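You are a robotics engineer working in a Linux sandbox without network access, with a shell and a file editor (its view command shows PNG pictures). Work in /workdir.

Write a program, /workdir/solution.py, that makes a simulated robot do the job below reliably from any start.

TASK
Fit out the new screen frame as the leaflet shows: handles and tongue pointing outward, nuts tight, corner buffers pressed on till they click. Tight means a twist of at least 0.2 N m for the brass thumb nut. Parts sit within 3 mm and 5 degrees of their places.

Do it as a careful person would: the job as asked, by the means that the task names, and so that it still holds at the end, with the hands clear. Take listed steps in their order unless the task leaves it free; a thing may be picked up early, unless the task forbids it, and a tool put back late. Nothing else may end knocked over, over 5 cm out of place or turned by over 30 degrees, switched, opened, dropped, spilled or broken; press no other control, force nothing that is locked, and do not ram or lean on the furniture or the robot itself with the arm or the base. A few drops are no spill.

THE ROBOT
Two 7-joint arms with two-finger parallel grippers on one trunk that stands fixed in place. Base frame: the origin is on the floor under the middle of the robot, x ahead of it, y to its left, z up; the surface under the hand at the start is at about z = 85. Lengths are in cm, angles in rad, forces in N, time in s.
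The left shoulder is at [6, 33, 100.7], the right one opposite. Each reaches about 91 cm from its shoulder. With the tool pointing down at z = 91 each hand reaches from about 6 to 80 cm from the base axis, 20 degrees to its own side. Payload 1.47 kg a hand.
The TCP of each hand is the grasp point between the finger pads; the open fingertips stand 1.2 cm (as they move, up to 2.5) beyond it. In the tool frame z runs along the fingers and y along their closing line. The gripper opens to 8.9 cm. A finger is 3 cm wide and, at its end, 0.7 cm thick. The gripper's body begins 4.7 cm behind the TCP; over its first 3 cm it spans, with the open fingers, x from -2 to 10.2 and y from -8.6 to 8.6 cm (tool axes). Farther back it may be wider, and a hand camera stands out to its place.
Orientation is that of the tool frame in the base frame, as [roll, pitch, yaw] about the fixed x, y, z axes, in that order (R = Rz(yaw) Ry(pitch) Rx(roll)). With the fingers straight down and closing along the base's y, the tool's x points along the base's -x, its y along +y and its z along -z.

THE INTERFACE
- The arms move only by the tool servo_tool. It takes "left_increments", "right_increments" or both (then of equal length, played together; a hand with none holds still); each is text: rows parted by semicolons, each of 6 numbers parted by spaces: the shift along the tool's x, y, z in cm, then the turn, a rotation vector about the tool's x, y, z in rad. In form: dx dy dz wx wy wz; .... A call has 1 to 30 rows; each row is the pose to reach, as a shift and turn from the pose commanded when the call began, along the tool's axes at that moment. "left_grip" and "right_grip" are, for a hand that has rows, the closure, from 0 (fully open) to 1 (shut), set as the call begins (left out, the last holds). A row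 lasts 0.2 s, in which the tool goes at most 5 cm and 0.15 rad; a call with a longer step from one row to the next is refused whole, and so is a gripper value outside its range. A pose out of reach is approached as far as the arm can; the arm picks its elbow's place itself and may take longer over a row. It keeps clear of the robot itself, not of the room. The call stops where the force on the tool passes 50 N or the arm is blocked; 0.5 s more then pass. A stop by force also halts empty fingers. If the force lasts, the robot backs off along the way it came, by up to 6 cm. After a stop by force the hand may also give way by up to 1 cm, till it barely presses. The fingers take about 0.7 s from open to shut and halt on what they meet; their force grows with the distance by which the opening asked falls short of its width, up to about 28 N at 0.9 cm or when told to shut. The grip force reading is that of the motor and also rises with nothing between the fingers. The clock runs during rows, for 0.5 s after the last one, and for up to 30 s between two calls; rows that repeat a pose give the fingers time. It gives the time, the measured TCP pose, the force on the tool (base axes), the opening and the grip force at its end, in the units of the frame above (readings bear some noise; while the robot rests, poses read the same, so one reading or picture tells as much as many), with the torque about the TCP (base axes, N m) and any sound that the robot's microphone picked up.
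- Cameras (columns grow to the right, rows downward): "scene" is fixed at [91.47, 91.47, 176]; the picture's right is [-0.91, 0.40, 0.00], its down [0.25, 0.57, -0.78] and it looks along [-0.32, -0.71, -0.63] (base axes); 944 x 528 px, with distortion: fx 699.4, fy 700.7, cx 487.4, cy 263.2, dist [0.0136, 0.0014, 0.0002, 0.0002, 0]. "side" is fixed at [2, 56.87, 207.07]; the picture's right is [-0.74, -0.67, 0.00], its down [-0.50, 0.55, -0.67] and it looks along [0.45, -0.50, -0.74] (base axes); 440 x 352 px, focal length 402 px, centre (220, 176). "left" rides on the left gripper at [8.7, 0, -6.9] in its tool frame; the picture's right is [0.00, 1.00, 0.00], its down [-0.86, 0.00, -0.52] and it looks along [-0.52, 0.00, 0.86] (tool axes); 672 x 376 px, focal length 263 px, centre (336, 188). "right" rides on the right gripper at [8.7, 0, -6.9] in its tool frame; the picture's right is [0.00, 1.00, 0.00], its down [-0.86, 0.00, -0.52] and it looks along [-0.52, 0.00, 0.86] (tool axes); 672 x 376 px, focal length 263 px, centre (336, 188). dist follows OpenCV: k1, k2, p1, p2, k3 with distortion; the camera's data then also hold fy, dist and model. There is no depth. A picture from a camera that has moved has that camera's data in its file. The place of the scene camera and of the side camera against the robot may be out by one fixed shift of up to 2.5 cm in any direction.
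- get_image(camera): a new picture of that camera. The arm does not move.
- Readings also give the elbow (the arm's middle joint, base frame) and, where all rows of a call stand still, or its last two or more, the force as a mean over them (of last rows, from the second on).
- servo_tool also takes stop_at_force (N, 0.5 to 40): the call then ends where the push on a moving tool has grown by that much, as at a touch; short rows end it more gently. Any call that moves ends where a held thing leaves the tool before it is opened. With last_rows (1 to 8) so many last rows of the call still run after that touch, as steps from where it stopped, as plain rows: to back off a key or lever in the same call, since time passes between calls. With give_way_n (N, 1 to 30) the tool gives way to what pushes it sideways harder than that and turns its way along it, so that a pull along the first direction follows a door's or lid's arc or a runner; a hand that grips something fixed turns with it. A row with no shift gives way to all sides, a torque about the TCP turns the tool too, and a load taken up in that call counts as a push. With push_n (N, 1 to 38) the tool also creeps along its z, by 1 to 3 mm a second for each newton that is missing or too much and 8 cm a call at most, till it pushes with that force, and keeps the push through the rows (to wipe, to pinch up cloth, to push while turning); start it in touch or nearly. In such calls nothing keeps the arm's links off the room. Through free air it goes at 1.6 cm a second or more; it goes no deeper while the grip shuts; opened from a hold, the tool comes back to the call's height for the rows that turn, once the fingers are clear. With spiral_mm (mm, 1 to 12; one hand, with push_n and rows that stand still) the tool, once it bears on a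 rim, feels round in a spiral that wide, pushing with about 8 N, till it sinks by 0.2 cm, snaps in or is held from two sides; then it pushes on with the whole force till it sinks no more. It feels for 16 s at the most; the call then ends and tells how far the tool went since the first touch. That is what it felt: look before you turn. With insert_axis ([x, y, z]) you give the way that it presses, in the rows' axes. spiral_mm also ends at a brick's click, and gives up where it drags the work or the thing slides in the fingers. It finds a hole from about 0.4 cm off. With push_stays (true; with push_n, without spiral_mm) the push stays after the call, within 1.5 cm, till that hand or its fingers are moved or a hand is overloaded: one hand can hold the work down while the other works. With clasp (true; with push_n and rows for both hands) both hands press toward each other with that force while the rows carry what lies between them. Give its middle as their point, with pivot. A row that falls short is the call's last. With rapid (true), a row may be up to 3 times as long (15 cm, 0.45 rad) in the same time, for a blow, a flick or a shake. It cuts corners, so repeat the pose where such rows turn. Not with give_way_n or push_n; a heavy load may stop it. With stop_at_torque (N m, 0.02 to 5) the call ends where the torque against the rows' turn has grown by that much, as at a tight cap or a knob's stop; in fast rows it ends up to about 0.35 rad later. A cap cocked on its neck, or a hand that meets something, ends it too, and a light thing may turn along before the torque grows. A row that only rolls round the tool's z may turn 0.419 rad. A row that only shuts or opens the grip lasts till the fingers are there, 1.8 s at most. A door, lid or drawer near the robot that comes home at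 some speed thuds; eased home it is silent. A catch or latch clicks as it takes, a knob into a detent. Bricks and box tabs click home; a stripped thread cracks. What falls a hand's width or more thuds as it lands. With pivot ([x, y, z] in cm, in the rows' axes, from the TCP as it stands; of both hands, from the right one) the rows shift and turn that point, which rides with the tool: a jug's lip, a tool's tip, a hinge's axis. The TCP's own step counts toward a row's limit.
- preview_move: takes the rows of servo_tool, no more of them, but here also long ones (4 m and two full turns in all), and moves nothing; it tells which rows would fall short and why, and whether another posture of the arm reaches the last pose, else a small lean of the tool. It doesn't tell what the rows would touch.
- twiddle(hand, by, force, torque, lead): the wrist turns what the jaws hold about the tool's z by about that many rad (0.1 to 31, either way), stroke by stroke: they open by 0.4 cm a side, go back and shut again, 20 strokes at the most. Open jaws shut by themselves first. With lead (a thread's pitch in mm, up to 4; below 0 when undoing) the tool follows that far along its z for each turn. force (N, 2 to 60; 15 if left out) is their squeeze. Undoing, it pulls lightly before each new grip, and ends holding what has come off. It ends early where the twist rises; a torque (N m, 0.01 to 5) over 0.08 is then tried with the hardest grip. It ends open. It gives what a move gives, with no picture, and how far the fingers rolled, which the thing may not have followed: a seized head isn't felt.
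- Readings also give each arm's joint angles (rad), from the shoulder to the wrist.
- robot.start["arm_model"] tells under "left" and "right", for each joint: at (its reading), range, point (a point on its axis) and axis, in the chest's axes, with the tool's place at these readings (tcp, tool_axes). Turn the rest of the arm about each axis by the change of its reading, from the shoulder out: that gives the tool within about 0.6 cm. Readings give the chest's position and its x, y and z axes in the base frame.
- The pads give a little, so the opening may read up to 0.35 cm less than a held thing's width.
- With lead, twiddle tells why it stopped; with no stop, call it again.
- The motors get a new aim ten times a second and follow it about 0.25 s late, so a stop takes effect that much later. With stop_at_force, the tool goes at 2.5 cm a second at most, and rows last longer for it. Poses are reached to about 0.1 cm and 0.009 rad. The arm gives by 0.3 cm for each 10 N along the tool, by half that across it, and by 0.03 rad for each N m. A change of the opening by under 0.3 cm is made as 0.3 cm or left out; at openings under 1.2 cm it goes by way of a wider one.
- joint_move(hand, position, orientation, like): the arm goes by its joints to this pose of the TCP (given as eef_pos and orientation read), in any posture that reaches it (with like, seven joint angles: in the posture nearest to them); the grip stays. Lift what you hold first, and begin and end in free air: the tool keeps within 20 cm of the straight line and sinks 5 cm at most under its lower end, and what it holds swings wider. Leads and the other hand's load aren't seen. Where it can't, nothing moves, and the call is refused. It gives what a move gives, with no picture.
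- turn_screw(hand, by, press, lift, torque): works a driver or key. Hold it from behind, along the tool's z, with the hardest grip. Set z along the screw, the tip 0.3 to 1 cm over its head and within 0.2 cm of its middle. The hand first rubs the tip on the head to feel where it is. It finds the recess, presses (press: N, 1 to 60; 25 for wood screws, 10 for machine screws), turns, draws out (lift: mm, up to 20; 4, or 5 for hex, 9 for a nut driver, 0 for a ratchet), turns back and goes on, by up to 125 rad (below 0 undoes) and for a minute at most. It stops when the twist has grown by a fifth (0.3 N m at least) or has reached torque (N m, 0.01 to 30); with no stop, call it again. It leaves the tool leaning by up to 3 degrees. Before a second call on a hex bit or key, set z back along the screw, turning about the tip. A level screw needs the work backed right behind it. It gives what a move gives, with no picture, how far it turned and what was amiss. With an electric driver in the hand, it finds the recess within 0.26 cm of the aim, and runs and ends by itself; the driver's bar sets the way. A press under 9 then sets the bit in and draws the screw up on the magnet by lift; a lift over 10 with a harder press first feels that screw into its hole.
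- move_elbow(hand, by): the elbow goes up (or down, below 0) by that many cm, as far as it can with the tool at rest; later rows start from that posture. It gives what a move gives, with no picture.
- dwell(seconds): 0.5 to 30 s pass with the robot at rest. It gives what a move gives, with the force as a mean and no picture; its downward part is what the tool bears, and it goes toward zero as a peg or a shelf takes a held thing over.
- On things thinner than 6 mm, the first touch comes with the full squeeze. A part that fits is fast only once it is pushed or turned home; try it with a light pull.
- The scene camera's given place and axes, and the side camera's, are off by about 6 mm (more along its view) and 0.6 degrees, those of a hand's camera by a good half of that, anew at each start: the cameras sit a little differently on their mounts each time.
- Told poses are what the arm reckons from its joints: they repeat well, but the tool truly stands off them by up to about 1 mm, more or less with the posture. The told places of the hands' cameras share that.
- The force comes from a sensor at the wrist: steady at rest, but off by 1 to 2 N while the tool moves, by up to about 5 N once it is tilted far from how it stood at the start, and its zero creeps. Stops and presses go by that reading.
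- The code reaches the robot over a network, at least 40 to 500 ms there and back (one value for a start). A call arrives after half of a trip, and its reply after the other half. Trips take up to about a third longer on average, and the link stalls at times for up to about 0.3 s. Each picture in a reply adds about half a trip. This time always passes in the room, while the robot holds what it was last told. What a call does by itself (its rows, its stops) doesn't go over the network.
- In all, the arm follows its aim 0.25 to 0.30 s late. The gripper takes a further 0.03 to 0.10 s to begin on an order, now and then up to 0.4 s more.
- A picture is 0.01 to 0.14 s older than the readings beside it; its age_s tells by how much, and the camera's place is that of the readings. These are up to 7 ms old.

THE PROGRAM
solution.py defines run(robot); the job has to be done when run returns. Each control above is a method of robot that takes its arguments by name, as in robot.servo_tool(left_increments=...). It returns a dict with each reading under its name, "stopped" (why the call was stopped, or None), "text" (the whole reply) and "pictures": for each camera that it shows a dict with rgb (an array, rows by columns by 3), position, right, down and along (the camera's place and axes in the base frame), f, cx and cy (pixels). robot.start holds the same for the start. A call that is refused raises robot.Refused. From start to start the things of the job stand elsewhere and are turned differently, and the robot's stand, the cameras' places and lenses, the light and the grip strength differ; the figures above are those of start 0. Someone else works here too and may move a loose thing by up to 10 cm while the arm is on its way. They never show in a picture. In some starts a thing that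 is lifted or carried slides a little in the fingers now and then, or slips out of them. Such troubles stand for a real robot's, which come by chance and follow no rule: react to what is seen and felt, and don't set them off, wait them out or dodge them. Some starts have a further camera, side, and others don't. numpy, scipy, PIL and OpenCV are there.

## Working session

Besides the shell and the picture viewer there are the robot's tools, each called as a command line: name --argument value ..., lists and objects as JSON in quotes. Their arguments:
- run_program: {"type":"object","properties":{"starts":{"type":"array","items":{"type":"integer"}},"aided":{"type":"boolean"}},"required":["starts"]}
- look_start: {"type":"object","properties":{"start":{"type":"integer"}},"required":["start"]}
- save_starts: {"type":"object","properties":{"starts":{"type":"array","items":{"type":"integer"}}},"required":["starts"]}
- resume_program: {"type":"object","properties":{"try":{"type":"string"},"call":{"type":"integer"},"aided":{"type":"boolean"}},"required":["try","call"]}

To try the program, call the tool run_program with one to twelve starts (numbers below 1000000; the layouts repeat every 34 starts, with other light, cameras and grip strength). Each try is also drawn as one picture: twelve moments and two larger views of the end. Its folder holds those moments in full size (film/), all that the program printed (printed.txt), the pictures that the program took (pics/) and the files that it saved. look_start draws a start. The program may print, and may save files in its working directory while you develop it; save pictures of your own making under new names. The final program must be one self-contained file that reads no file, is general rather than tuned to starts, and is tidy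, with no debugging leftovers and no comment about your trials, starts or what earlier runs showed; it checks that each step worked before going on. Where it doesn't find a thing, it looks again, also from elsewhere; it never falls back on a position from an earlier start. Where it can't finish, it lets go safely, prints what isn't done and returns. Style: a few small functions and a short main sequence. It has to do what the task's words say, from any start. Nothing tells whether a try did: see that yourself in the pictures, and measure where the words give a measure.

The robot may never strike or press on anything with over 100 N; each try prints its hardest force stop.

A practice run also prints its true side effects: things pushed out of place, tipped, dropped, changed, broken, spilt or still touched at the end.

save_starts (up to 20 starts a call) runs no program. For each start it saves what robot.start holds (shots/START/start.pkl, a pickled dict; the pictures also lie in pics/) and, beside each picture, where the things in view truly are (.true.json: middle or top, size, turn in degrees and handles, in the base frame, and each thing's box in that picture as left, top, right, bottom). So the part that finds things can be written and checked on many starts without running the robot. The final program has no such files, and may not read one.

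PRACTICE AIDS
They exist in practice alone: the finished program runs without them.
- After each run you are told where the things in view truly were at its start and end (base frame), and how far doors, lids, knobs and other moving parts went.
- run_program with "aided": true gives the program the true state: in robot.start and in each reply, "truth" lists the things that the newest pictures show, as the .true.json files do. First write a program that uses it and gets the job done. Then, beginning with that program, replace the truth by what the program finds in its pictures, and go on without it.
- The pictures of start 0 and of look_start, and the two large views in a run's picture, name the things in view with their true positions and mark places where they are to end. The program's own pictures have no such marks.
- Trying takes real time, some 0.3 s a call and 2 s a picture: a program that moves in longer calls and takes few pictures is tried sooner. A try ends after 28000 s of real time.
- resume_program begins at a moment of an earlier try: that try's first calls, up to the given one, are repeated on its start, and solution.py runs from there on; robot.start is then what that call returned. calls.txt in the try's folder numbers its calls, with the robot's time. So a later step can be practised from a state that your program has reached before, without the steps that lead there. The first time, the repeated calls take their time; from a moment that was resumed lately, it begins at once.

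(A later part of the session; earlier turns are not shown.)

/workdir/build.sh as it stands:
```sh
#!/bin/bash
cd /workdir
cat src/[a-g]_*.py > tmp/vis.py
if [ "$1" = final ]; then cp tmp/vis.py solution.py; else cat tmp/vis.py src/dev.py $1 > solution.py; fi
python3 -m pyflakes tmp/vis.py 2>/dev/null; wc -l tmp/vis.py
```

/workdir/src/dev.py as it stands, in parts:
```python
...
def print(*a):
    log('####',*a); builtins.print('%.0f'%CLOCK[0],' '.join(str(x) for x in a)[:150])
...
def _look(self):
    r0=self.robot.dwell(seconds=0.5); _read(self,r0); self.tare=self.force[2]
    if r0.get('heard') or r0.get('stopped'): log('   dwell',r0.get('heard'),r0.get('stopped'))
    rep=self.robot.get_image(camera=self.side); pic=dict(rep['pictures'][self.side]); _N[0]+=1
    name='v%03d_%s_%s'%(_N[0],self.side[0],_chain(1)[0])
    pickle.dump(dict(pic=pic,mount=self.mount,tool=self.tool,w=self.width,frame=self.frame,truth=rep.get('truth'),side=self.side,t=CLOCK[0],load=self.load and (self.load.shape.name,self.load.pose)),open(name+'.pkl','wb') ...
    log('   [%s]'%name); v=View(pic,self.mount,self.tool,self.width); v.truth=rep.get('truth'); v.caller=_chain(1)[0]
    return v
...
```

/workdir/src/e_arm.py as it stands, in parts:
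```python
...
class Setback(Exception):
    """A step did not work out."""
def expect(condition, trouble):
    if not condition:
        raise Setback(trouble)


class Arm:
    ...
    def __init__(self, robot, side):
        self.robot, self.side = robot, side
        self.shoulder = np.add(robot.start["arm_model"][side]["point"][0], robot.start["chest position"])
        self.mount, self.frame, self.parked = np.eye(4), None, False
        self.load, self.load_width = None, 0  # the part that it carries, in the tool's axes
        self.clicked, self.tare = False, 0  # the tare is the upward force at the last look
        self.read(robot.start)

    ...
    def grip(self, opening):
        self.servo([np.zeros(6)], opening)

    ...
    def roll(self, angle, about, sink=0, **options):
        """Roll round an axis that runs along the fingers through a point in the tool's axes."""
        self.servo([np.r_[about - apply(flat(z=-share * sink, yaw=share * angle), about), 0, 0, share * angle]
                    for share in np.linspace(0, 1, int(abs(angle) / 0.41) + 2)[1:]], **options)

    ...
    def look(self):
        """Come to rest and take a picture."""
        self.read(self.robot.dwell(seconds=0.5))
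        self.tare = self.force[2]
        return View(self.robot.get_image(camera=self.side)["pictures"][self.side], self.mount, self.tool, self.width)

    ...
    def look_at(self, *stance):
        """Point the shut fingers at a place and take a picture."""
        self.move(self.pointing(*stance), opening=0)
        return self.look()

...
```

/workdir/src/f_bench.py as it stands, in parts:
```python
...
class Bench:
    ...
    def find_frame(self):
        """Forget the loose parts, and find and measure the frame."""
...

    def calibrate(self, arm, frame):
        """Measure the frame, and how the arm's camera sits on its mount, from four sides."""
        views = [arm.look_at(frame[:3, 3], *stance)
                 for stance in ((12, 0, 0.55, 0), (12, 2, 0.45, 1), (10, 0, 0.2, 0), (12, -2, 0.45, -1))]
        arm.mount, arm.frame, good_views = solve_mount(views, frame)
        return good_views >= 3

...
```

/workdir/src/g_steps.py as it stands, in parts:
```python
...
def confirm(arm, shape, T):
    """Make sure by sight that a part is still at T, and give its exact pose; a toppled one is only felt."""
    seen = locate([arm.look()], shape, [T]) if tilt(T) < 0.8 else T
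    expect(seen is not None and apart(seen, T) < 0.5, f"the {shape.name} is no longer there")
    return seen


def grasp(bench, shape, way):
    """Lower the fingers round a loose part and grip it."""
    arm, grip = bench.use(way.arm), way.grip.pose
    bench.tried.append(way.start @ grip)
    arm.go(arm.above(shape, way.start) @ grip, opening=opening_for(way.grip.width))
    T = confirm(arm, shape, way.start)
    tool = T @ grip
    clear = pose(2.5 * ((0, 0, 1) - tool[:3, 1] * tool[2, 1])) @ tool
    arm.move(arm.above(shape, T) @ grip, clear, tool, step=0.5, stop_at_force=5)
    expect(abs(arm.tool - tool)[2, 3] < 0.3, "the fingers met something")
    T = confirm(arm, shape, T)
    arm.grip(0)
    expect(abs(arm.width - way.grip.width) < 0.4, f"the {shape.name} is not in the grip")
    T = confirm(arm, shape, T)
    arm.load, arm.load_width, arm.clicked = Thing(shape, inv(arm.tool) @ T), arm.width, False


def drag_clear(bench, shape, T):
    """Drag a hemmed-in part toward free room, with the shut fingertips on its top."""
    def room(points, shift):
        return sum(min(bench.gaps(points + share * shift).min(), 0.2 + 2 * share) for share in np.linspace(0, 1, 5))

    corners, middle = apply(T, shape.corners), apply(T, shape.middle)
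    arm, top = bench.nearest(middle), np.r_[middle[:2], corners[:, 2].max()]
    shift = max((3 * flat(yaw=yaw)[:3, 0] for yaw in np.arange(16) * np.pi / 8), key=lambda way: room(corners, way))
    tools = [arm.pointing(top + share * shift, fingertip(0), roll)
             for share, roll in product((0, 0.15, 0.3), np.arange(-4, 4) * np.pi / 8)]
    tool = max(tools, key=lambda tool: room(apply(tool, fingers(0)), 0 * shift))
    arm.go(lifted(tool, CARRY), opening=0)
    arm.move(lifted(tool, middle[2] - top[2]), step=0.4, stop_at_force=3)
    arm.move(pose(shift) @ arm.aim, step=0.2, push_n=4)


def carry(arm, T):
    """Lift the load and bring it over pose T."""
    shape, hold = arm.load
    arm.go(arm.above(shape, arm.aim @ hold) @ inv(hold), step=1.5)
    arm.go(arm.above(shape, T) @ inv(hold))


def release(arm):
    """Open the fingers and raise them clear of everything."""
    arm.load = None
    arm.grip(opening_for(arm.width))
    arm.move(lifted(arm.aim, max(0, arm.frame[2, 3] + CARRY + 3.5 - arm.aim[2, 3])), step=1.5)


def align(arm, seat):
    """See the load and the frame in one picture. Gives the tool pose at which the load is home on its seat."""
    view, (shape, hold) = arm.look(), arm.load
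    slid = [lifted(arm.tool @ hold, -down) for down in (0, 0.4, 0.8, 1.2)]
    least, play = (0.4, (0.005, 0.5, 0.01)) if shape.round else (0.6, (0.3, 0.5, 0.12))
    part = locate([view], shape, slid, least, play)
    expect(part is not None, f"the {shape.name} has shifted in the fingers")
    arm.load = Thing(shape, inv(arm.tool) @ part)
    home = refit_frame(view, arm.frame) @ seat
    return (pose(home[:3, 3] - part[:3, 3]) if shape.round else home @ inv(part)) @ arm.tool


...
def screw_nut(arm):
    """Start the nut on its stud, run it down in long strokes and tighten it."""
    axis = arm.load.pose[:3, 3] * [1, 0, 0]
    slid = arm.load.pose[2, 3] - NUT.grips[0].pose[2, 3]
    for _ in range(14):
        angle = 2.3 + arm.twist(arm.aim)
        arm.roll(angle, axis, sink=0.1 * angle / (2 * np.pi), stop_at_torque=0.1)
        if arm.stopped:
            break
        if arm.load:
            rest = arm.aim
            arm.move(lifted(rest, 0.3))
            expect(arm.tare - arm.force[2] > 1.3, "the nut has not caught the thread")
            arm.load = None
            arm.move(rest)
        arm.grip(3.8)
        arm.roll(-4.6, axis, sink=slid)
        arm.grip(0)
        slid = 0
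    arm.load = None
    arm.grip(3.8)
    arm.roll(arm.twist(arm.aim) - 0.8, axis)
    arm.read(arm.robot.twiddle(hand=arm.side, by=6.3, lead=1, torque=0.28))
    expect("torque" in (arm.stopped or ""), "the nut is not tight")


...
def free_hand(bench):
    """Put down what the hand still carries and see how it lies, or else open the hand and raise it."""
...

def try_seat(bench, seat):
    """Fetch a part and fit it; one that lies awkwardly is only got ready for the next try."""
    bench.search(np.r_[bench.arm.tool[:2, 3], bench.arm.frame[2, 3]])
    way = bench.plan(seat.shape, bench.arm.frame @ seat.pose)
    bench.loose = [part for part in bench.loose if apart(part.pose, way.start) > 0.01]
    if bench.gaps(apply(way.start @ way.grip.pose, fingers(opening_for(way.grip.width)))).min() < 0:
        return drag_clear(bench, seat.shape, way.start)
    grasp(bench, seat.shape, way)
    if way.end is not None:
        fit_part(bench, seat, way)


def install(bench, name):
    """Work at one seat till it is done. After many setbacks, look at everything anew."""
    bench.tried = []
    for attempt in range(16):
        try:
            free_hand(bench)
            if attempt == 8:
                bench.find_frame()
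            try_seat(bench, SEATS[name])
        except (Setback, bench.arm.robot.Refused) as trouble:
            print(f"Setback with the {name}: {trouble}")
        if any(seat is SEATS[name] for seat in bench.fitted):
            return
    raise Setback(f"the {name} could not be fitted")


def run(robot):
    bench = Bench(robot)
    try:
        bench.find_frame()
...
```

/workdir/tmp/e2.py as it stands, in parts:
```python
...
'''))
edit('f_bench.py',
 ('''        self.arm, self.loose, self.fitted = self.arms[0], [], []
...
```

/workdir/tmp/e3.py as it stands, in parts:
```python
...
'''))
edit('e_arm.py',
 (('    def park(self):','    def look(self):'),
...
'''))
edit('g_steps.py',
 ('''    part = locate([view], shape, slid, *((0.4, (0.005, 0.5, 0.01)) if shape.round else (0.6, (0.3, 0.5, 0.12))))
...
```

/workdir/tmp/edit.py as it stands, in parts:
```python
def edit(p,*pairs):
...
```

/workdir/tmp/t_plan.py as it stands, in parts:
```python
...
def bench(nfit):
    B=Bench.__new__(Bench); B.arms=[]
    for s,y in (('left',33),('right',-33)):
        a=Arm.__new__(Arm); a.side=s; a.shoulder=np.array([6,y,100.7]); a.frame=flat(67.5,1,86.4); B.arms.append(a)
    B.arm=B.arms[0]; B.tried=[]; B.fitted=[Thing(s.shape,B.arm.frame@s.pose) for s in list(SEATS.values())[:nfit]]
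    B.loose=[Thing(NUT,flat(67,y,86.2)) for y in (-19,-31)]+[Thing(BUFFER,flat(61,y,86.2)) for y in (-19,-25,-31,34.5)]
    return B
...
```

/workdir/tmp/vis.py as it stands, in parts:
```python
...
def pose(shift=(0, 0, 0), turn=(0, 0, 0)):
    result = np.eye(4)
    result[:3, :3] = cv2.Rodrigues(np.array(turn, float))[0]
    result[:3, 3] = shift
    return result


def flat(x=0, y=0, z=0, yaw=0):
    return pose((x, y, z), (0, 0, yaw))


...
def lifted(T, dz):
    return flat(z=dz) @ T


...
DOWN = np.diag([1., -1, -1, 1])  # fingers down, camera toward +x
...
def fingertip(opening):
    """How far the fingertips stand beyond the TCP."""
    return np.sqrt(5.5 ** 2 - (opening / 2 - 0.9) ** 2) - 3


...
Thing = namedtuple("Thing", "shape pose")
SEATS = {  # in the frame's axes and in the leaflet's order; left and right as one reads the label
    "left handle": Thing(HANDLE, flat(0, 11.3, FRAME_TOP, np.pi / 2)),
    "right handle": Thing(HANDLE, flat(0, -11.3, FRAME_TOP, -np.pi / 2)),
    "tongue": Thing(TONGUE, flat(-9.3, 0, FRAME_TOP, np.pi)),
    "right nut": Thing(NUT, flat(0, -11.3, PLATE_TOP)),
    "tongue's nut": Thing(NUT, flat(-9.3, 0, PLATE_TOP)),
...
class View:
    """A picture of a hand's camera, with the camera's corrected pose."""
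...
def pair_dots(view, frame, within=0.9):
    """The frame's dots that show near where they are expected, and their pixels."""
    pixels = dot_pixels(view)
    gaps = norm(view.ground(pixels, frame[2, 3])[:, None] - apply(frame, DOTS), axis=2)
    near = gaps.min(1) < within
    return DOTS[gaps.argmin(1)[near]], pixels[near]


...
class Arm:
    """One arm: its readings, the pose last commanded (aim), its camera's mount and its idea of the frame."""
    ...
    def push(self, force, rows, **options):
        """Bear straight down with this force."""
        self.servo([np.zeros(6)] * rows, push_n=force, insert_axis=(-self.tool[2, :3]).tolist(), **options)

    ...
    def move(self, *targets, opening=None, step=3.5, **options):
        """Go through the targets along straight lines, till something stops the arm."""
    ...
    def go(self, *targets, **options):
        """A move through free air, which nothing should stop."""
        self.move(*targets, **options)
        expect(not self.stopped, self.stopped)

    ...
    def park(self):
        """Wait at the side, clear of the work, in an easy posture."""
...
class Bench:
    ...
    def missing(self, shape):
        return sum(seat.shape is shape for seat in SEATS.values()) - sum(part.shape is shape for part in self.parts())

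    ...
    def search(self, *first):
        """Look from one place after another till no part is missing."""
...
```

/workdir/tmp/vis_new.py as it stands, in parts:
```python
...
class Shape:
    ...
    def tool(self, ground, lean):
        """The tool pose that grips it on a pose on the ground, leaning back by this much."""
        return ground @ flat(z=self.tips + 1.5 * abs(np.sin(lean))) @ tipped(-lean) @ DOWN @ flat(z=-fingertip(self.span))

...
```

```bash
cd /workdir; cat tmp/t_f.py; python3 tmp/t_f.py | tail -40; for s in 35 37 40 47 36 39; do echo == $s; grep "####\|DROP\|SHOVE\|drag_clear" runs/032_start$s/log.txt | cut -c1-130 | head -24; done
```

```text
import re,glob,numpy as np
rows=[];lifts=[];dots=[]
for f in sorted(glob.glob('runs/02[89]_*/log.txt')+glob.glob('runs/03[01]_*/log.txt')):
    L=open(f).read().split('\n'); last=None
    P=[(i,m) for i,l in enumerate(L) for m in [re.match(r' *([\d.]+) (.) (\S+) +p \[([^\]]*)\].* f \[([^\]]*)\] mz (\S+) w (\S+)',l)] if m]
    fz=lambda m: float(m[5].split()[2])
    for k,(i,m) in enumerate(P):
        if m[3].startswith('screw_nut<') and 'rolled' not in L[i] and P[k-1][1][3].startswith('roll<'):
            j=k
            while not P[j][1][3].startswith(('carry','grip<grasp')): j-=1
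            rows.append((round(fz(P[j][1])-fz(m),1),fz(P[k-1][1]),'NOT' if 'caught' in L[i+1] else '',f[5:8]+'/'+f[14:16]+'@'+m[1]))
        if m[3].startswith('carry') and P[k-1][1][3].startswith('grip<grasp'): lifts.append((round(fz(P[k-2][1])-fz(m),1),round(fz(P[k-1][1])-fz(m),1),fz(m),f[5:8]+'/'+f[14:16]+'@'+m[1]))
    v=None
    for l in L:
        m=re.match(r'\s+\[v\d+_._(\w+)\]',l); v=m[1] if m else v
        m=re.match(r'\s+frame (\d+)',l)
        if m: dots.append((int(m[1]),v,f[5:8]+'/'+f[14:16]))
rows.sort(); print(len(rows),rows[:22],rows[len(rows)//2],rows[-2:])
lifts.sort(); print(len(lifts),lifts[:2],lifts[-5:]); lifts.sort(key=lambda r:r[1]); print(lifts[-4:]); print(min(r[2] for r in lifts))
import collections; print(sorted(collections.Counter((n,v) for n,v,f in dots if n<8 and f not in('031/47','031/53')).items()),len(dots))
93 [(-0.6, -0.6, 'NOT', '031/48@675.1'), (-0.3, -1.0, 'NOT', '031/53@1348.2'), (-0.1, -1.3, 'NOT', '031/53@1420.0'), (-0.1, -1.0, 'NOT', '031/53@1187.5'), (-0.1, -0.8, 'NOT', '031/53@854.1'), (0.1, -1.0, 'NOT', '031/53@1248.1'), (0.1, -0.5, 'NOT', '029/54@621.4'), (0.5, -0.9, 'NOT', '031/53@989.6'), (0.6, -1.3, 'NOT', '031/53@1046.1'), (2.0, 0.1, '', '030/60@509.7'), (2.1, 0.9, '', '030/66@867.7'), (2.3, 1.4, '', '029/47@486.5'), (2.4, 0.0, '', '030/61@417.5'), (2.6, -0.5, '', '030/67@510.3'), (2.6, 1.6, '', '030/63@623.8'), (2.8, 1.5, '', '031/52@1096.5'), (2.9, -0.2, '', '031/56@734.8'), (3.2, 0.4, '', '031/57@803.5'), (3.4, 0.2, '', '030/68@448.3'), (3.4, 0.4, '', '029/46@833.9'), (3.6, -1.2, '', '030/59@416.1'), (3.6, -0.2, '', '029/51@1143.4')] (4.6, 1.1, '', '030/61@536.6') [(6.8, -4.8, '', '031/48@942.9'), (7.3, -4.4, '', '030/62@644.0')]
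473 [(-0.3, 0.0, -0.7, '031/52@1240.9'), (-0.3, 0.1, 0.7, '029/54@1426.6')] [(3.4, 2.7, -2.4, '029/54@581.5'), (3.4, 3.5, -3.4, '029/51@666.9'), (3.4, 3.7, -3.2, '030/61@379.1'), (3.4, 4.2, -3.3, '030/68@407.1'), (3.5, 4.8, -3.8, '031/53@438.6')]
[(2.3, 4.8, -2.6, '031/48@425.5'), (2.8, 4.8, -2.3, '031/52@480.1'), (3.5, 4.8, -3.8, '031/53@438.6'), (2.7, 5.4, -1.9, '029/49@406.7')]
-3.9
[((2, 'align'), 1), ((3, 'align'), 17), ((3, 'fit_part'), 14), ((4, 'align'), 6), ((4, 'fit_part'), 9), ((5, 'align'), 2), ((5, 'fit_part'), 3), ((6, 'align'), 5), ((6, 'fit_part'), 6)] 604
== 35
DROP handle natural [71.8 13.  92.6]
#### Setback with the right handle: test drop of handle
SHOVE
#### Setback with the tongue: the tongue is no longer there
DROP tongue natural [60.9 -3.1 92.6]
#### Setback with the tongue: test drop of tongue
#### Setback with the tongue: the part has slipped out of the fingers
#### Setback with the tongue: the tongue does not go on
#### Setback with the tongue: the tongue does not go on
#### Setback with the tongue: the tongue does not go on
#### Setback with the tongue: the tongue is no longer there
DROP nut forced [56.9 -4.9 92.7]
#### Setback with the tongue's nut: test drop of nut
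DROP buffer forced [ 57.1 -17.3  92.5]
#### Setback with the near right buffer: test drop of buffer
#### The frame is fitted out.
== 37
DROP handle natural [67.5 12.3 92.7]
#### Setback with the left handle: test drop of handle
DROP tongue natural [59.4 -0.6 92.7]
#### Setback with the tongue: test drop of tongue
DROP nut natural [53.5 -7.4 92.7]
#### Setback with the left nut: test drop of nut
DROP buffer natural [68.2 24.4 92.7]
#### Setback with the far left buffer: test drop of buffer
#### The frame is fitted out.
== 40
DROP handle natural [70.9  7.6 92.7]
#### Setback with the right handle: test drop of handle
DROP tongue natural [58.1  1.  92.7]
#### Setback with the tongue: test drop of tongue
DROP nut natural [58.5 -0.4 92.7]
#### Setback with the tongue's nut: test drop of nut
#### Setback with the far right buffer: the buffer is no longer there
DROP buffer natural [ 59.5 -20.1  92.7]
#### Setback with the near right buffer: test drop of buffer
#### The frame is fitted out.
== 47
#### Setback with the right handle: the part has slipped out of the fingers
DROP tongue natural [ 67.5 -11.2  92.6]
#### Setback with the tongue: test drop of tongue
DROP nut forced [ 60.7 -14.   92.8]
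#### Setback with the left nut: test drop of nut
 823.4 r drag_clear<try_seat      p [ 59.23 -14.54  97.54] e [-0.   -0.06 -0.01] r 0.002 f [0.6 0.  0.2] mz -0.02 w 0.00 q3 0.4 q7
 827.6 r drag_clear<try_seat      p [ 59.32 -14.5   91.32] e [ 0.09 -0.02  1.31] r 0.004 f [0.4 0.  0.9] mz -0.03 w 0.00 q3 0.5 q7
 831.5 r drag_clear<try_seat      p [ 58.11 -17.34  90.14] e  r 0.000 f [0.4 0.5 0.2] mz -0.02 w 0.00 q3 0.5 q7 0.5  
 868.0 r drag_clear<try_seat      p [ 58.95 -15.2   97.44] e [-0.1   0.08  0.02] r 0.005 f [0.3 0.3 0.2] mz -0.03 w 0.00 q3 0.9 q7
 872.2 r drag_clear<try_seat      p [ 59.06 -15.19  91.14] e [0.01 0.09 1.27] r 0.004 f [0.4 0.3 0.2] mz -0.02 w 0.00 q3 0.9 q7 0.
 876.0 r drag_clear<try_seat      p [ 56.88 -17.34  90.85] e  r 0.000 f [0.4 0.3 0. ] mz -0.03 w 0.00 q3 0.9 q7 0.2  
#### Setback with the far right buffer: the buffer is no longer there
DROP buffer forced [ 56.8 -16.   92.4]
#### Setback with the near right buffer: test drop of buffer
#### The frame is fitted out.
== 36
DROP handle natural [68.6 -4.  92.7]
#### Setback with the right handle: test drop of handle
SHOVE
#### Setback with the tongue: the tongue is no longer there
DROP tongue natural [59.9 -1.5 92.7]
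#### Setback with the tongue: test drop of tongue
#### Setback with the tongue: the tongue is not on its seat
#### Setback with the tongue: the tongue is not on its seat
#### Setback with the tongue: the tongue is not on its seat
DROP nut natural [ 64.6 -13.9  92.6]
#### Setback with the right nut: test drop of nut
#### Setback with the left nut: no loose nut is to be seen
#### Setback with the left nut: no loose nut is to be seen
#### Setback with the left nut: no loose nut is to be seen
#### Setback with the left nut: no loose nut is to be seen
#### Setback with the left nut: no loose nut is to be seen
#### Setback with the left nut: no loose nut is to be seen
#### Setback with the left nut: no loose nut is to be seen
#### Setback with the left nut: no loose nut is to be seen
#### Setback with the left nut: no loose nut is to be seen
#### Setback with the left nut: no loose nut is to be seen
#### Setback with the left nut: no loose nut is to be seen
#### Setback with the left nut: no loose nut is to be seen
#### Setback with the left nut: no loose nut is to be seen
== 39
DROP handle natural [71.1 24.6 92.7]
#### Setback with the left handle: test drop of handle
#### Setback with the right handle: the part has slipped out of the fingers
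DROP tongue natural [ 71.3 -16.4  92.7]
#### Setback with the tongue: test drop of tongue
#### Setback with the right nut: the nut is no longer there
#### Setback with the right nut: the part has slipped out of the fingers
DROP nut forced [ 67.1 -14.3  92.9]
#### Setback with the right nut: test drop of nut
#### Setback with the tongue's nut: the fingers met something
#### Setback with the tongue's nut: the nut is not in the grip
1391.0 r drag_clear<try_seat      p [ 68.91 -13.93  97.54] e [ 0.07 -0.01  0.05] r 0.005 f [-0.2 -0.8  0.9] mz 0.05 w 0.00 q3 0.2 
1395.2 r drag_clear<try_seat      p [ 68.81 -13.95  91.09] e [-0.03 -0.03  1.17] r 0.005 f [ 0.1 -1.   1.4] mz 0.06 w 0.00 q3 0.2 
1399.0 r drag_clear<try_seat      p [ 65.83 -13.73  91.35] e  r 0.000 f [0.7 0.6 5. ] mz 0.03 w 0.00 q3 0.2 q7 0.5  
1589.4 r drag_clear<try_seat      p [ 68.84 -13.95  97.48] e [-0.   -0.03 -0.03] r 0.004 f [-0.1 -0.4  0.9] mz 0.04 w 0.00 q3 0.3 
1593.6 r drag_clear<try_seat      p [ 68.91 -13.95  91.1 ] e [ 0.07 -0.03  1.17] r 0.004 f [-0.4 -0.2  1.9] mz 0.04 w 0.00 q3 0.2 
1597.4 r drag_clear<try_seat      p [ 65.94 -13.75  91.39] e  r 0.000 f [0.5 0.8 7.3] mz 0.02 w 0.00 q3 0.2 q7 0.5  
1743.4 r drag_clear<try_seat      p [ 68.38 -14.01  97.59] e [-0.02 -0.1   0.11] r 0.005 f [ 0.2 -0.3  1.1] mz 0.04 w 0.00 q3 0.2 
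1747.6 r drag_clear<try_seat      p [ 68.45 -14.01  91.09] e [ 0.05 -0.1   1.17] r 0.005 f [-0.3 -0.3  1.8] mz 0.03 w 0.00 q3 0.2 
1751.4 r drag_clear<try_seat      p [ 65.9  -14.03  91.2 ] e  r 0.000 f [9.9 1.3 4.2] mz -0.05 w 0.00 q3 0.2 q7 0.5  
1893.5 r drag_clear<try_seat      p [ 68.84 -14.02  97.55] e [-0.01 -0.07  0.06] r 0.004 f [ 0.  -0.2  0.9] mz 0.03 w 0.00 q3 0.2 
1897.8 r drag_clear<try_seat      p [ 68.89 -14.04  91.07] e [ 0.04 -0.09  1.17] r 0.004 f [ 0.2 -0.4  2.2] mz 0.03 w 0.00 q3 0.2 
1901.6 r drag_clear<try_seat      p [ 66.07 -14.    91.09] e  r 0.000 f [ 2.9 -0.6  5.3] mz 0.07 w 0.00 q3 0.2 q7 0.5  
2062.5 r drag_clear<try_seat      p [ 68.88 -13.91  97.46] e [ 0.05  0.03 -0.06] r 0.002 f [-0.2 -0.3  0.8] mz 0.03 w 0.00 q3 0.2 
```

```bash
cd /workdir; cat > tmp/x_dragtest.py <<'EOF'

def run(robot):
    arm=Arm(robot,'right'); arm.park()
    T=flat(66,-5.5,86.4,0)@DOWN@flat(z=-fingertip(0))
    arm.go(lifted(T,8),opening=0); arm.go(lifted(T,1.5))
    arm.move(lifted(T,-1),step=0.4,stop_at_force=3); builtins.print(arm.tool[:3,3],arm.force,arm.stopped)
    arm.push(4,4); builtins.print(arm.tool[:3,3],arm.force,arm.stopped)
    for k in range(2):
        try:
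            arm.move(flat(0,-1.5-1.5*k,0)@arm.aim,step=0.2,push_n=4,stop_at_force=6); builtins.print(arm.tool[:3,3],arm.force,arm.stopped)
        except robot.Refused as e: builtins.print('refused',e)
    arm.move(flat(0,0.5,0)@arm.aim,flat(0,0.5,8)@arm.aim)
EOF
./build.sh tmp/x_dragtest.py
```

```text
931 tmp/vis.py
```

run_program --starts '[2]' --aided true

```text
start 2: the program ran to its end; ended at 19 s after 8 calls; force stops 0; side effects: none; picture: runs/033_start2/film.png
truly, at the start (base frame, cm): screen handle middle [74.0, 32.5, 87.6], turned -90.0 degrees; screen handle middle [74.0, 22.2, 87.6], turned -90.0 degrees; register tongue middle [75.8, -25.0, 86.8], turned 180.0 degrees; brass thumb nut middle [67.0, -19.0, 87.0], turned -90.0 degrees; brass thumb nut middle [67.0, -25.0, 87.0], turned -90.0 degrees; brass thumb nut middle [67.0, -31.0, 87.0], turned -90.0 degrees; corner buffer middle [61.0, 34.5, 87.8], turned -90.0 degrees; corner buffer middle [61.0, -19.0, 87.8], turned -90.0 degrees; corner buffer middle [61.0, -25.0, 87.8], turned -90.0 degrees; corner buffer middle [61.0, -31.0, 87.8], turned -90.0 degrees; screen parts board middle [65.0, 1.0, 86.0], turned -90.0 degrees; new screen frame middle [67.5, 1.0, 88.3], turned -90.0 degrees
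truly, at the end (base frame, cm): screen handle middle [74.0, 32.5, 87.6], turned -90.0 degrees; screen handle middle [74.0, 22.2, 87.6], turned -90.0 degrees; register tongue middle [75.8, -25.0, 86.8], turned 180.0 degrees; brass thumb nut middle [67.0, -19.0, 87.0], turned -90.0 degrees; brass thumb nut middle [67.0, -25.0, 87.0], turned -90.0 degrees; brass thumb nut middle [67.0, -31.0, 87.0], turned -90.0 degrees; corner buffer middle [61.0, 34.5, 87.8], turned -90.0 degrees; corner buffer middle [61.0, -19.0, 87.8], turned -90.0 degrees; corner buffer middle [61.0, -25.0, 87.8], turned -90.0 degrees; corner buffer middle [61.0, -31.0, 87.8], turned -90.0 degrees; new screen frame middle [67.5, 0.9, 88.3], turned -90.0 degrees; screen parts board middle [65.0, 1.0, 86.0], turned -90.0 degrees; screen leaflet middle [95.5, 15.8, 98.3], turned -92.0 degrees; fabric panel middle [97.0, -24.2, 85.0], its own corners [[82.7, -28.9, 85.0], [111.5, -27.9, 85.0], [111.2, -16.9, 85.0], [82.3, -17.9, 85.0]], 100% lying open
truly, parts that move: first near wing screw turns from 0 (shut) to 180 (open) degrees: 0 at the start, 0 to 0 on the way, 0 at the end; first near register stop slides from -40 (shut) to 40 (open) mm: 0 at the start, 0 to 0 on the way, 0 at the end
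[66.02 -5.44 88.86] [-0.2  0.   0.5] stopped in row 6 (right hand): the force on the tool changed by as much as was asked; the commanded pose now lies on the row's line, as far along as the tool got
[65.99 -5.44 88.85] [-2.2 -0.6  4.5] None
[66.01 -6.74 88.84] [-0.6  2.2  4.1] None
[66.03 -7.35 88.83] [-0.3  0.9  0.6] stopped in row 6 (right hand): the force on the tool changed by as much as was asked; the commanded pose now lies on the row's line, as far along as the tool got
```

```bash
cd /workdir/tmp; cp -r ../src src_v3; cat > e4.py <<'EOF'
from edit import edit
edit('e_arm.py',
("        self.clicked, self.tare = False, 0  # the tare is the upward force at the last look\n",
 "        self.clicked, self.tare = False, 0  # the tare is the upward force while the hand is free\n"),
("        self.tare = self.force[2]\n        return View(", "        return View("))
edit('f_bench.py',
("""    def calibrate(self, arm, frame):""",
'''    def frame_stands(self):
        """Whether the frame is still where it was measured."""
        view = self.arm.look_at(self.arm.frame[:3, 3], 16, 0, 0.5)
        return len(pair_dots(view, self.arm.frame, 0.4)[0]) >= 6

    def calibrate(self, arm, frame):'''))
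edit('g_steps.py',
("""    T = confirm(arm, shape, way.start)
    tool = T @ grip
""","""    T, arm.tare = confirm(arm, shape, way.start), arm.force[2]
    tool = T @ grip
"""),
("    arm.move(pose(shift) @ arm.aim, step=0.2, push_n=4)\n",
 "    arm.push(4, 4)\n    arm.move(pose(shift) @ arm.aim, step=0.2, push_n=4, stop_at_force=6)\n    expect(not arm.stopped, f\"the {shape.name} is wedged in\")\n"),
('''def carry(arm, T):
    """Lift the load and bring it over pose T."""
    shape, hold = arm.load
''','''def is_fast(arm, force, rises):
    """Draw the load up a little. If it resists with this force, it is let back and counts as a load no longer."""
    rest = arm.aim
    for rise in rises:
        arm.go(lifted(rest, rise))
        if arm.tare - arm.force[2] > force:
            arm.load = None
            arm.move(rest)
            return True
    return False


def carry(arm, T):
    """Lift the load and bring it over pose T."""
    shape, hold = arm.load
    expect(not is_fast(arm, 5, [0.8]), f"the {shape.name} is stuck fast")
'''),
("    arm.load = Thing(shape, inv(arm.tool) @ part)\n    home","    arm.load, arm.tare = Thing(shape, inv(arm.tool) @ part), arm.force[2]\n    home"),
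(("        if arm.load:\n            rest = arm.aim","        arm.grip(3.8)\n        arm.roll(-4.6"),
"""        expect(not arm.load or is_fast(arm, 1.3, [0.3, 0.5, 0.7]), "the nut has not caught the thread")
"""),
(('def install(bench, name):','def run(robot):'),
'''def install(bench, name):
    """Work at one seat till it is done, or till the same setback keeps coming."""
    bench.tried, troubles = [], []
    for attempt in range(16):
        try:
            free_hand(bench)
            if attempt and not bench.frame_stands():
                bench.find_frame()
            try_seat(bench, SEATS[name])
        except (Setback, bench.arm.robot.Refused) as trouble:
            print(f"Setback with the {name}: {trouble}")
            troubles.append(str(trouble))
            expect(troubles.count(troubles[-1]) < 4, f"the {name} could not be fitted")
        if any(seat is SEATS[name] for seat in bench.fitted):
            return
    raise Setback(f"the {name} could not be fitted")


'''))
EOF
cat edit.py; python3 e4.py; cd ..; sed -i 's/_read(self,r0); self.tare=self.force\[2\]/_read(self,r0)/' src/dev.py; ./build.sh; diff -r tmp/src_v3 src
```

```text
def edit(p,*pairs):
    p='/workdir/src/'+p if '/' not in p else p
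    s=open(p).read()
    for a,b in pairs:
        if isinstance(a,tuple):
            i=s.index(a[0]); j=s.index(a[1],i) if a[1] else len(s); s=s[:i]+b+s[j:]
        else:
            assert s.count(a)==1,(p,a,s.count(a)); s=s.replace(a,b)
    open(p,'w').write(s)
947 tmp/vis.py
diff -r tmp/src_v3/dev.py src/dev.py
17c17
<     r0=self.robot.dwell(seconds=0.5); _read(self,r0); self.tare=self.force[2]
---
>     r0=self.robot.dwell(seconds=0.5); _read(self,r0)
diff -r tmp/src_v3/e_arm.py src/e_arm.py
21c21
<         self.clicked, self.tare = False, 0  # the tare is the upward force at the last look
---
>         self.clicked, self.tare = False, 0  # the tare is the upward force while the hand is free
111d110
<         self.tare = self.force[2]
diff -r tmp/src_v3/f_bench.py src/f_bench.py
37a38,42
>     def frame_stands(self):
>         """Whether the frame is still where it was measured."""
>         view = self.arm.look_at(self.arm.frame[:3, 3], 16, 0, 0.5)
>         return len(pair_dots(view, self.arm.frame, 0.4)[0]) >= 6
> 
diff -r tmp/src_v3/g_steps.py src/g_steps.py
16c16
<     T = confirm(arm, shape, way.start)
---
>     T, arm.tare = confirm(arm, shape, way.start), arm.force[2]
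41c41,55
<     arm.move(pose(shift) @ arm.aim, step=0.2, push_n=4)
---
>     arm.push(4, 4)
>     arm.move(pose(shift) @ arm.aim, step=0.2, push_n=4, stop_at_force=6)
>     expect(not arm.stopped, f"the {shape.name} is wedged in")
> 
> 
> def is_fast(arm, force, rises):
>     """Draw the load up a little. If it resists with this force, it is let back and counts as a load no longer."""
>     rest = arm.aim
>     for rise in rises:
>         arm.go(lifted(rest, rise))
>         if arm.tare - arm.force[2] > force:
>             arm.load = None
>             arm.move(rest)
>             return True
>     return False
46a61
>     expect(not is_fast(arm, 5, [0.8]), f"the {shape.name} is stuck fast")
65c80
<     arm.load = Thing(shape, inv(arm.tool) @ part)
---
>     arm.load, arm.tare = Thing(shape, inv(arm.tool) @ part), arm.force[2]
92,97c107
<         if arm.load:
<             rest = arm.aim
<             arm.move(lifted(rest, 0.3))
<             expect(arm.tare - arm.force[2] > 1.3, "the nut has not caught the thread")
<             arm.load = None
<             arm.move(rest)
---
>         expect(not arm.load or is_fast(arm, 1.3, [0.3, 0.5, 0.7]), "the nut has not caught the thread")
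164,165c174,175
<     """Work at one seat till it is done. After many setbacks, look at everything anew."""
<     bench.tried = []
---
>     """Work at one seat till it is done, or till the same setback keeps coming."""
>     bench.tried, troubles = [], []
169c179
<             if attempt == 8:
---
>             if attempt and not bench.frame_stands():
173a184,185
>             troubles.append(str(trouble))
>             expect(troubles.count(troubles[-1]) < 4, f"the {name} could not be fitted")
```

```bash
cd /workdir/tmp; cat > e4.py <<'EOF'
from edit import edit
edit('g_steps.py',
("""    expect(not is_fast(arm, 5, [0.8]), f"the {shape.name} is stuck fast")
""","""    if is_fast(arm, 5, [0.8]):
        release(arm)
        raise Setback(f"the {shape.name} is stuck fast")
"""),
(('def try_seat(bench, seat):','    way = bench.plan'),
'''def recover(bench):
    """Get ready for another try: free the hand, check the frame and look for the parts that are missing."""
    free_hand(bench)
    here = np.r_[bench.arm.tool[:2, 3], bench.arm.frame[2, 3]]
    if not bench.frame_stands():
        bench.find_frame()
    bench.search(here)


def try_seat(bench, seat):
    """Fetch a part and fit it; one that lies awkwardly is only got ready for the next try."""
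'''),
("""            free_hand(bench)
            if attempt and not bench.frame_stands():
                bench.find_frame()
""","""            if attempt:
                recover(bench)
"""),
("troubles[-1]) < 4","troubles[-1]) < 5"))
EOF
python3 e4.py; cd ..; ./build.sh; sed -n 1,75p src/g_steps.py | tail -45; tail -62 src/g_steps.py
```

```text
956 tmp/vis.py
        return sum(min(bench.gaps(points + share * shift).min(), 0.2 + 2 * share) for share in np.linspace(0, 1, 5))

    corners, middle = apply(T, shape.corners), apply(T, shape.middle)
    arm, top = bench.nearest(middle), np.r_[middle[:2], corners[:, 2].max()]
    shift = max((3 * flat(yaw=yaw)[:3, 0] for yaw in np.arange(16) * np.pi / 8), key=lambda way: room(corners, way))
    tools = [arm.pointing(top + share * shift, fingertip(0), roll)
             for share, roll in product((0, 0.15, 0.3), np.arange(-4, 4) * np.pi / 8)]
    tool = max(tools, key=lambda tool: room(apply(tool, fingers(0)), 0 * shift))
    arm.go(lifted(tool, CARRY), opening=0)
    arm.move(lifted(tool, middle[2] - top[2]), step=0.4, stop_at_force=3)
    arm.push(4, 4)
    arm.move(pose(shift) @ arm.aim, step=0.2, push_n=4, stop_at_force=6)
    expect(not arm.stopped, f"the {shape.name} is wedged in")


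def is_fast(arm, force, rises):
    """Draw the load up a little. If it resists with this force, it is let back and counts as a load no longer."""
    rest = arm.aim
    for rise in rises:
        arm.go(lifted(rest, rise))
        if arm.tare - arm.force[2] > force:
            arm.load = None
            arm.move(rest)
            return True
    return False


def carry(arm, T):
    """Lift the load and bring it over pose T."""
    shape, hold = arm.load
    if is_fast(arm, 5, [0.8]):
        release(arm)
        raise Setback(f"the {shape.name} is stuck fast")
    arm.go(arm.above(shape, arm.aim @ hold) @ inv(hold), step=1.5)
    arm.go(arm.above(shape, T) @ inv(hold))


def release(arm):
    """Open the fingers and raise them clear of everything."""
    arm.load = None
    arm.grip(opening_for(arm.width))
    arm.move(lifted(arm.aim, max(0, arm.frame[2, 3] + CARRY + 3.5 - arm.aim[2, 3])), step=1.5)


def align(arm, seat):
    """Put down what the hand still carries and see how it lies, or else open the hand and raise it."""
    arm = bench.arm
    if arm.load:
        (shape, hold), spot = arm.load, bench.landing(arm)
        carry(arm, spot)
        arm.move(lifted(spot, -0.6) @ inv(hold), step=0.4, stop_at_force=4)
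        release(arm)
        bench.inspect(shape, spot)
    elif arm.tool[2, 3] < TABLE_Z - TABLE + CARRY + 3:
        release(arm)


def recover(bench):
    """Get ready for another try: free the hand, check the frame and look for the parts that are missing."""
    free_hand(bench)
    here = np.r_[bench.arm.tool[:2, 3], bench.arm.frame[2, 3]]
    if not bench.frame_stands():
        bench.find_frame()
    bench.search(here)


def try_seat(bench, seat):
    """Fetch a part and fit it; one that lies awkwardly is only got ready for the next try."""
    way = bench.plan(seat.shape, bench.arm.frame @ seat.pose)
    bench.loose = [part for part in bench.loose if apart(part.pose, way.start) > 0.01]
    if bench.gaps(apply(way.start @ way.grip.pose, fingers(opening_for(way.grip.width)))).min() < 0:
        return drag_clear(bench, seat.shape, way.start)
    grasp(bench, seat.shape, way)
    if way.end is not None:
        fit_part(bench, seat, way)


def install(bench, name):
    """Work at one seat till it is done, or till the same setback keeps coming."""
    bench.tried, troubles = [], []
    for attempt in range(16):
        try:
            if attempt:
                recover(bench)
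            try_seat(bench, SEATS[name])
        except (Setback, bench.arm.robot.Refused) as trouble:
            print(f"Setback with the {name}: {trouble}")
            troubles.append(str(trouble))
            expect(troubles.count(troubles[-1]) < 5, f"the {name} could not be fitted")
        if any(seat is SEATS[name] for seat in bench.fitted):
            return
    raise Setback(f"the {name} could not be fitted")


def run(robot):
    bench = Bench(robot)
    try:
        bench.find_frame()
        bench.search()
        for name in SEATS:
            install(bench, name)
        print("The frame is fitted out.")
    except (Setback, robot.Refused) as trouble:
        print(f"Stopped: {trouble}. Not done: {', '.join(list(SEATS)[len(bench.fitted):])}.")
        with suppress(Setback, robot.Refused):
            free_hand(bench)
    bench.use(None)
```

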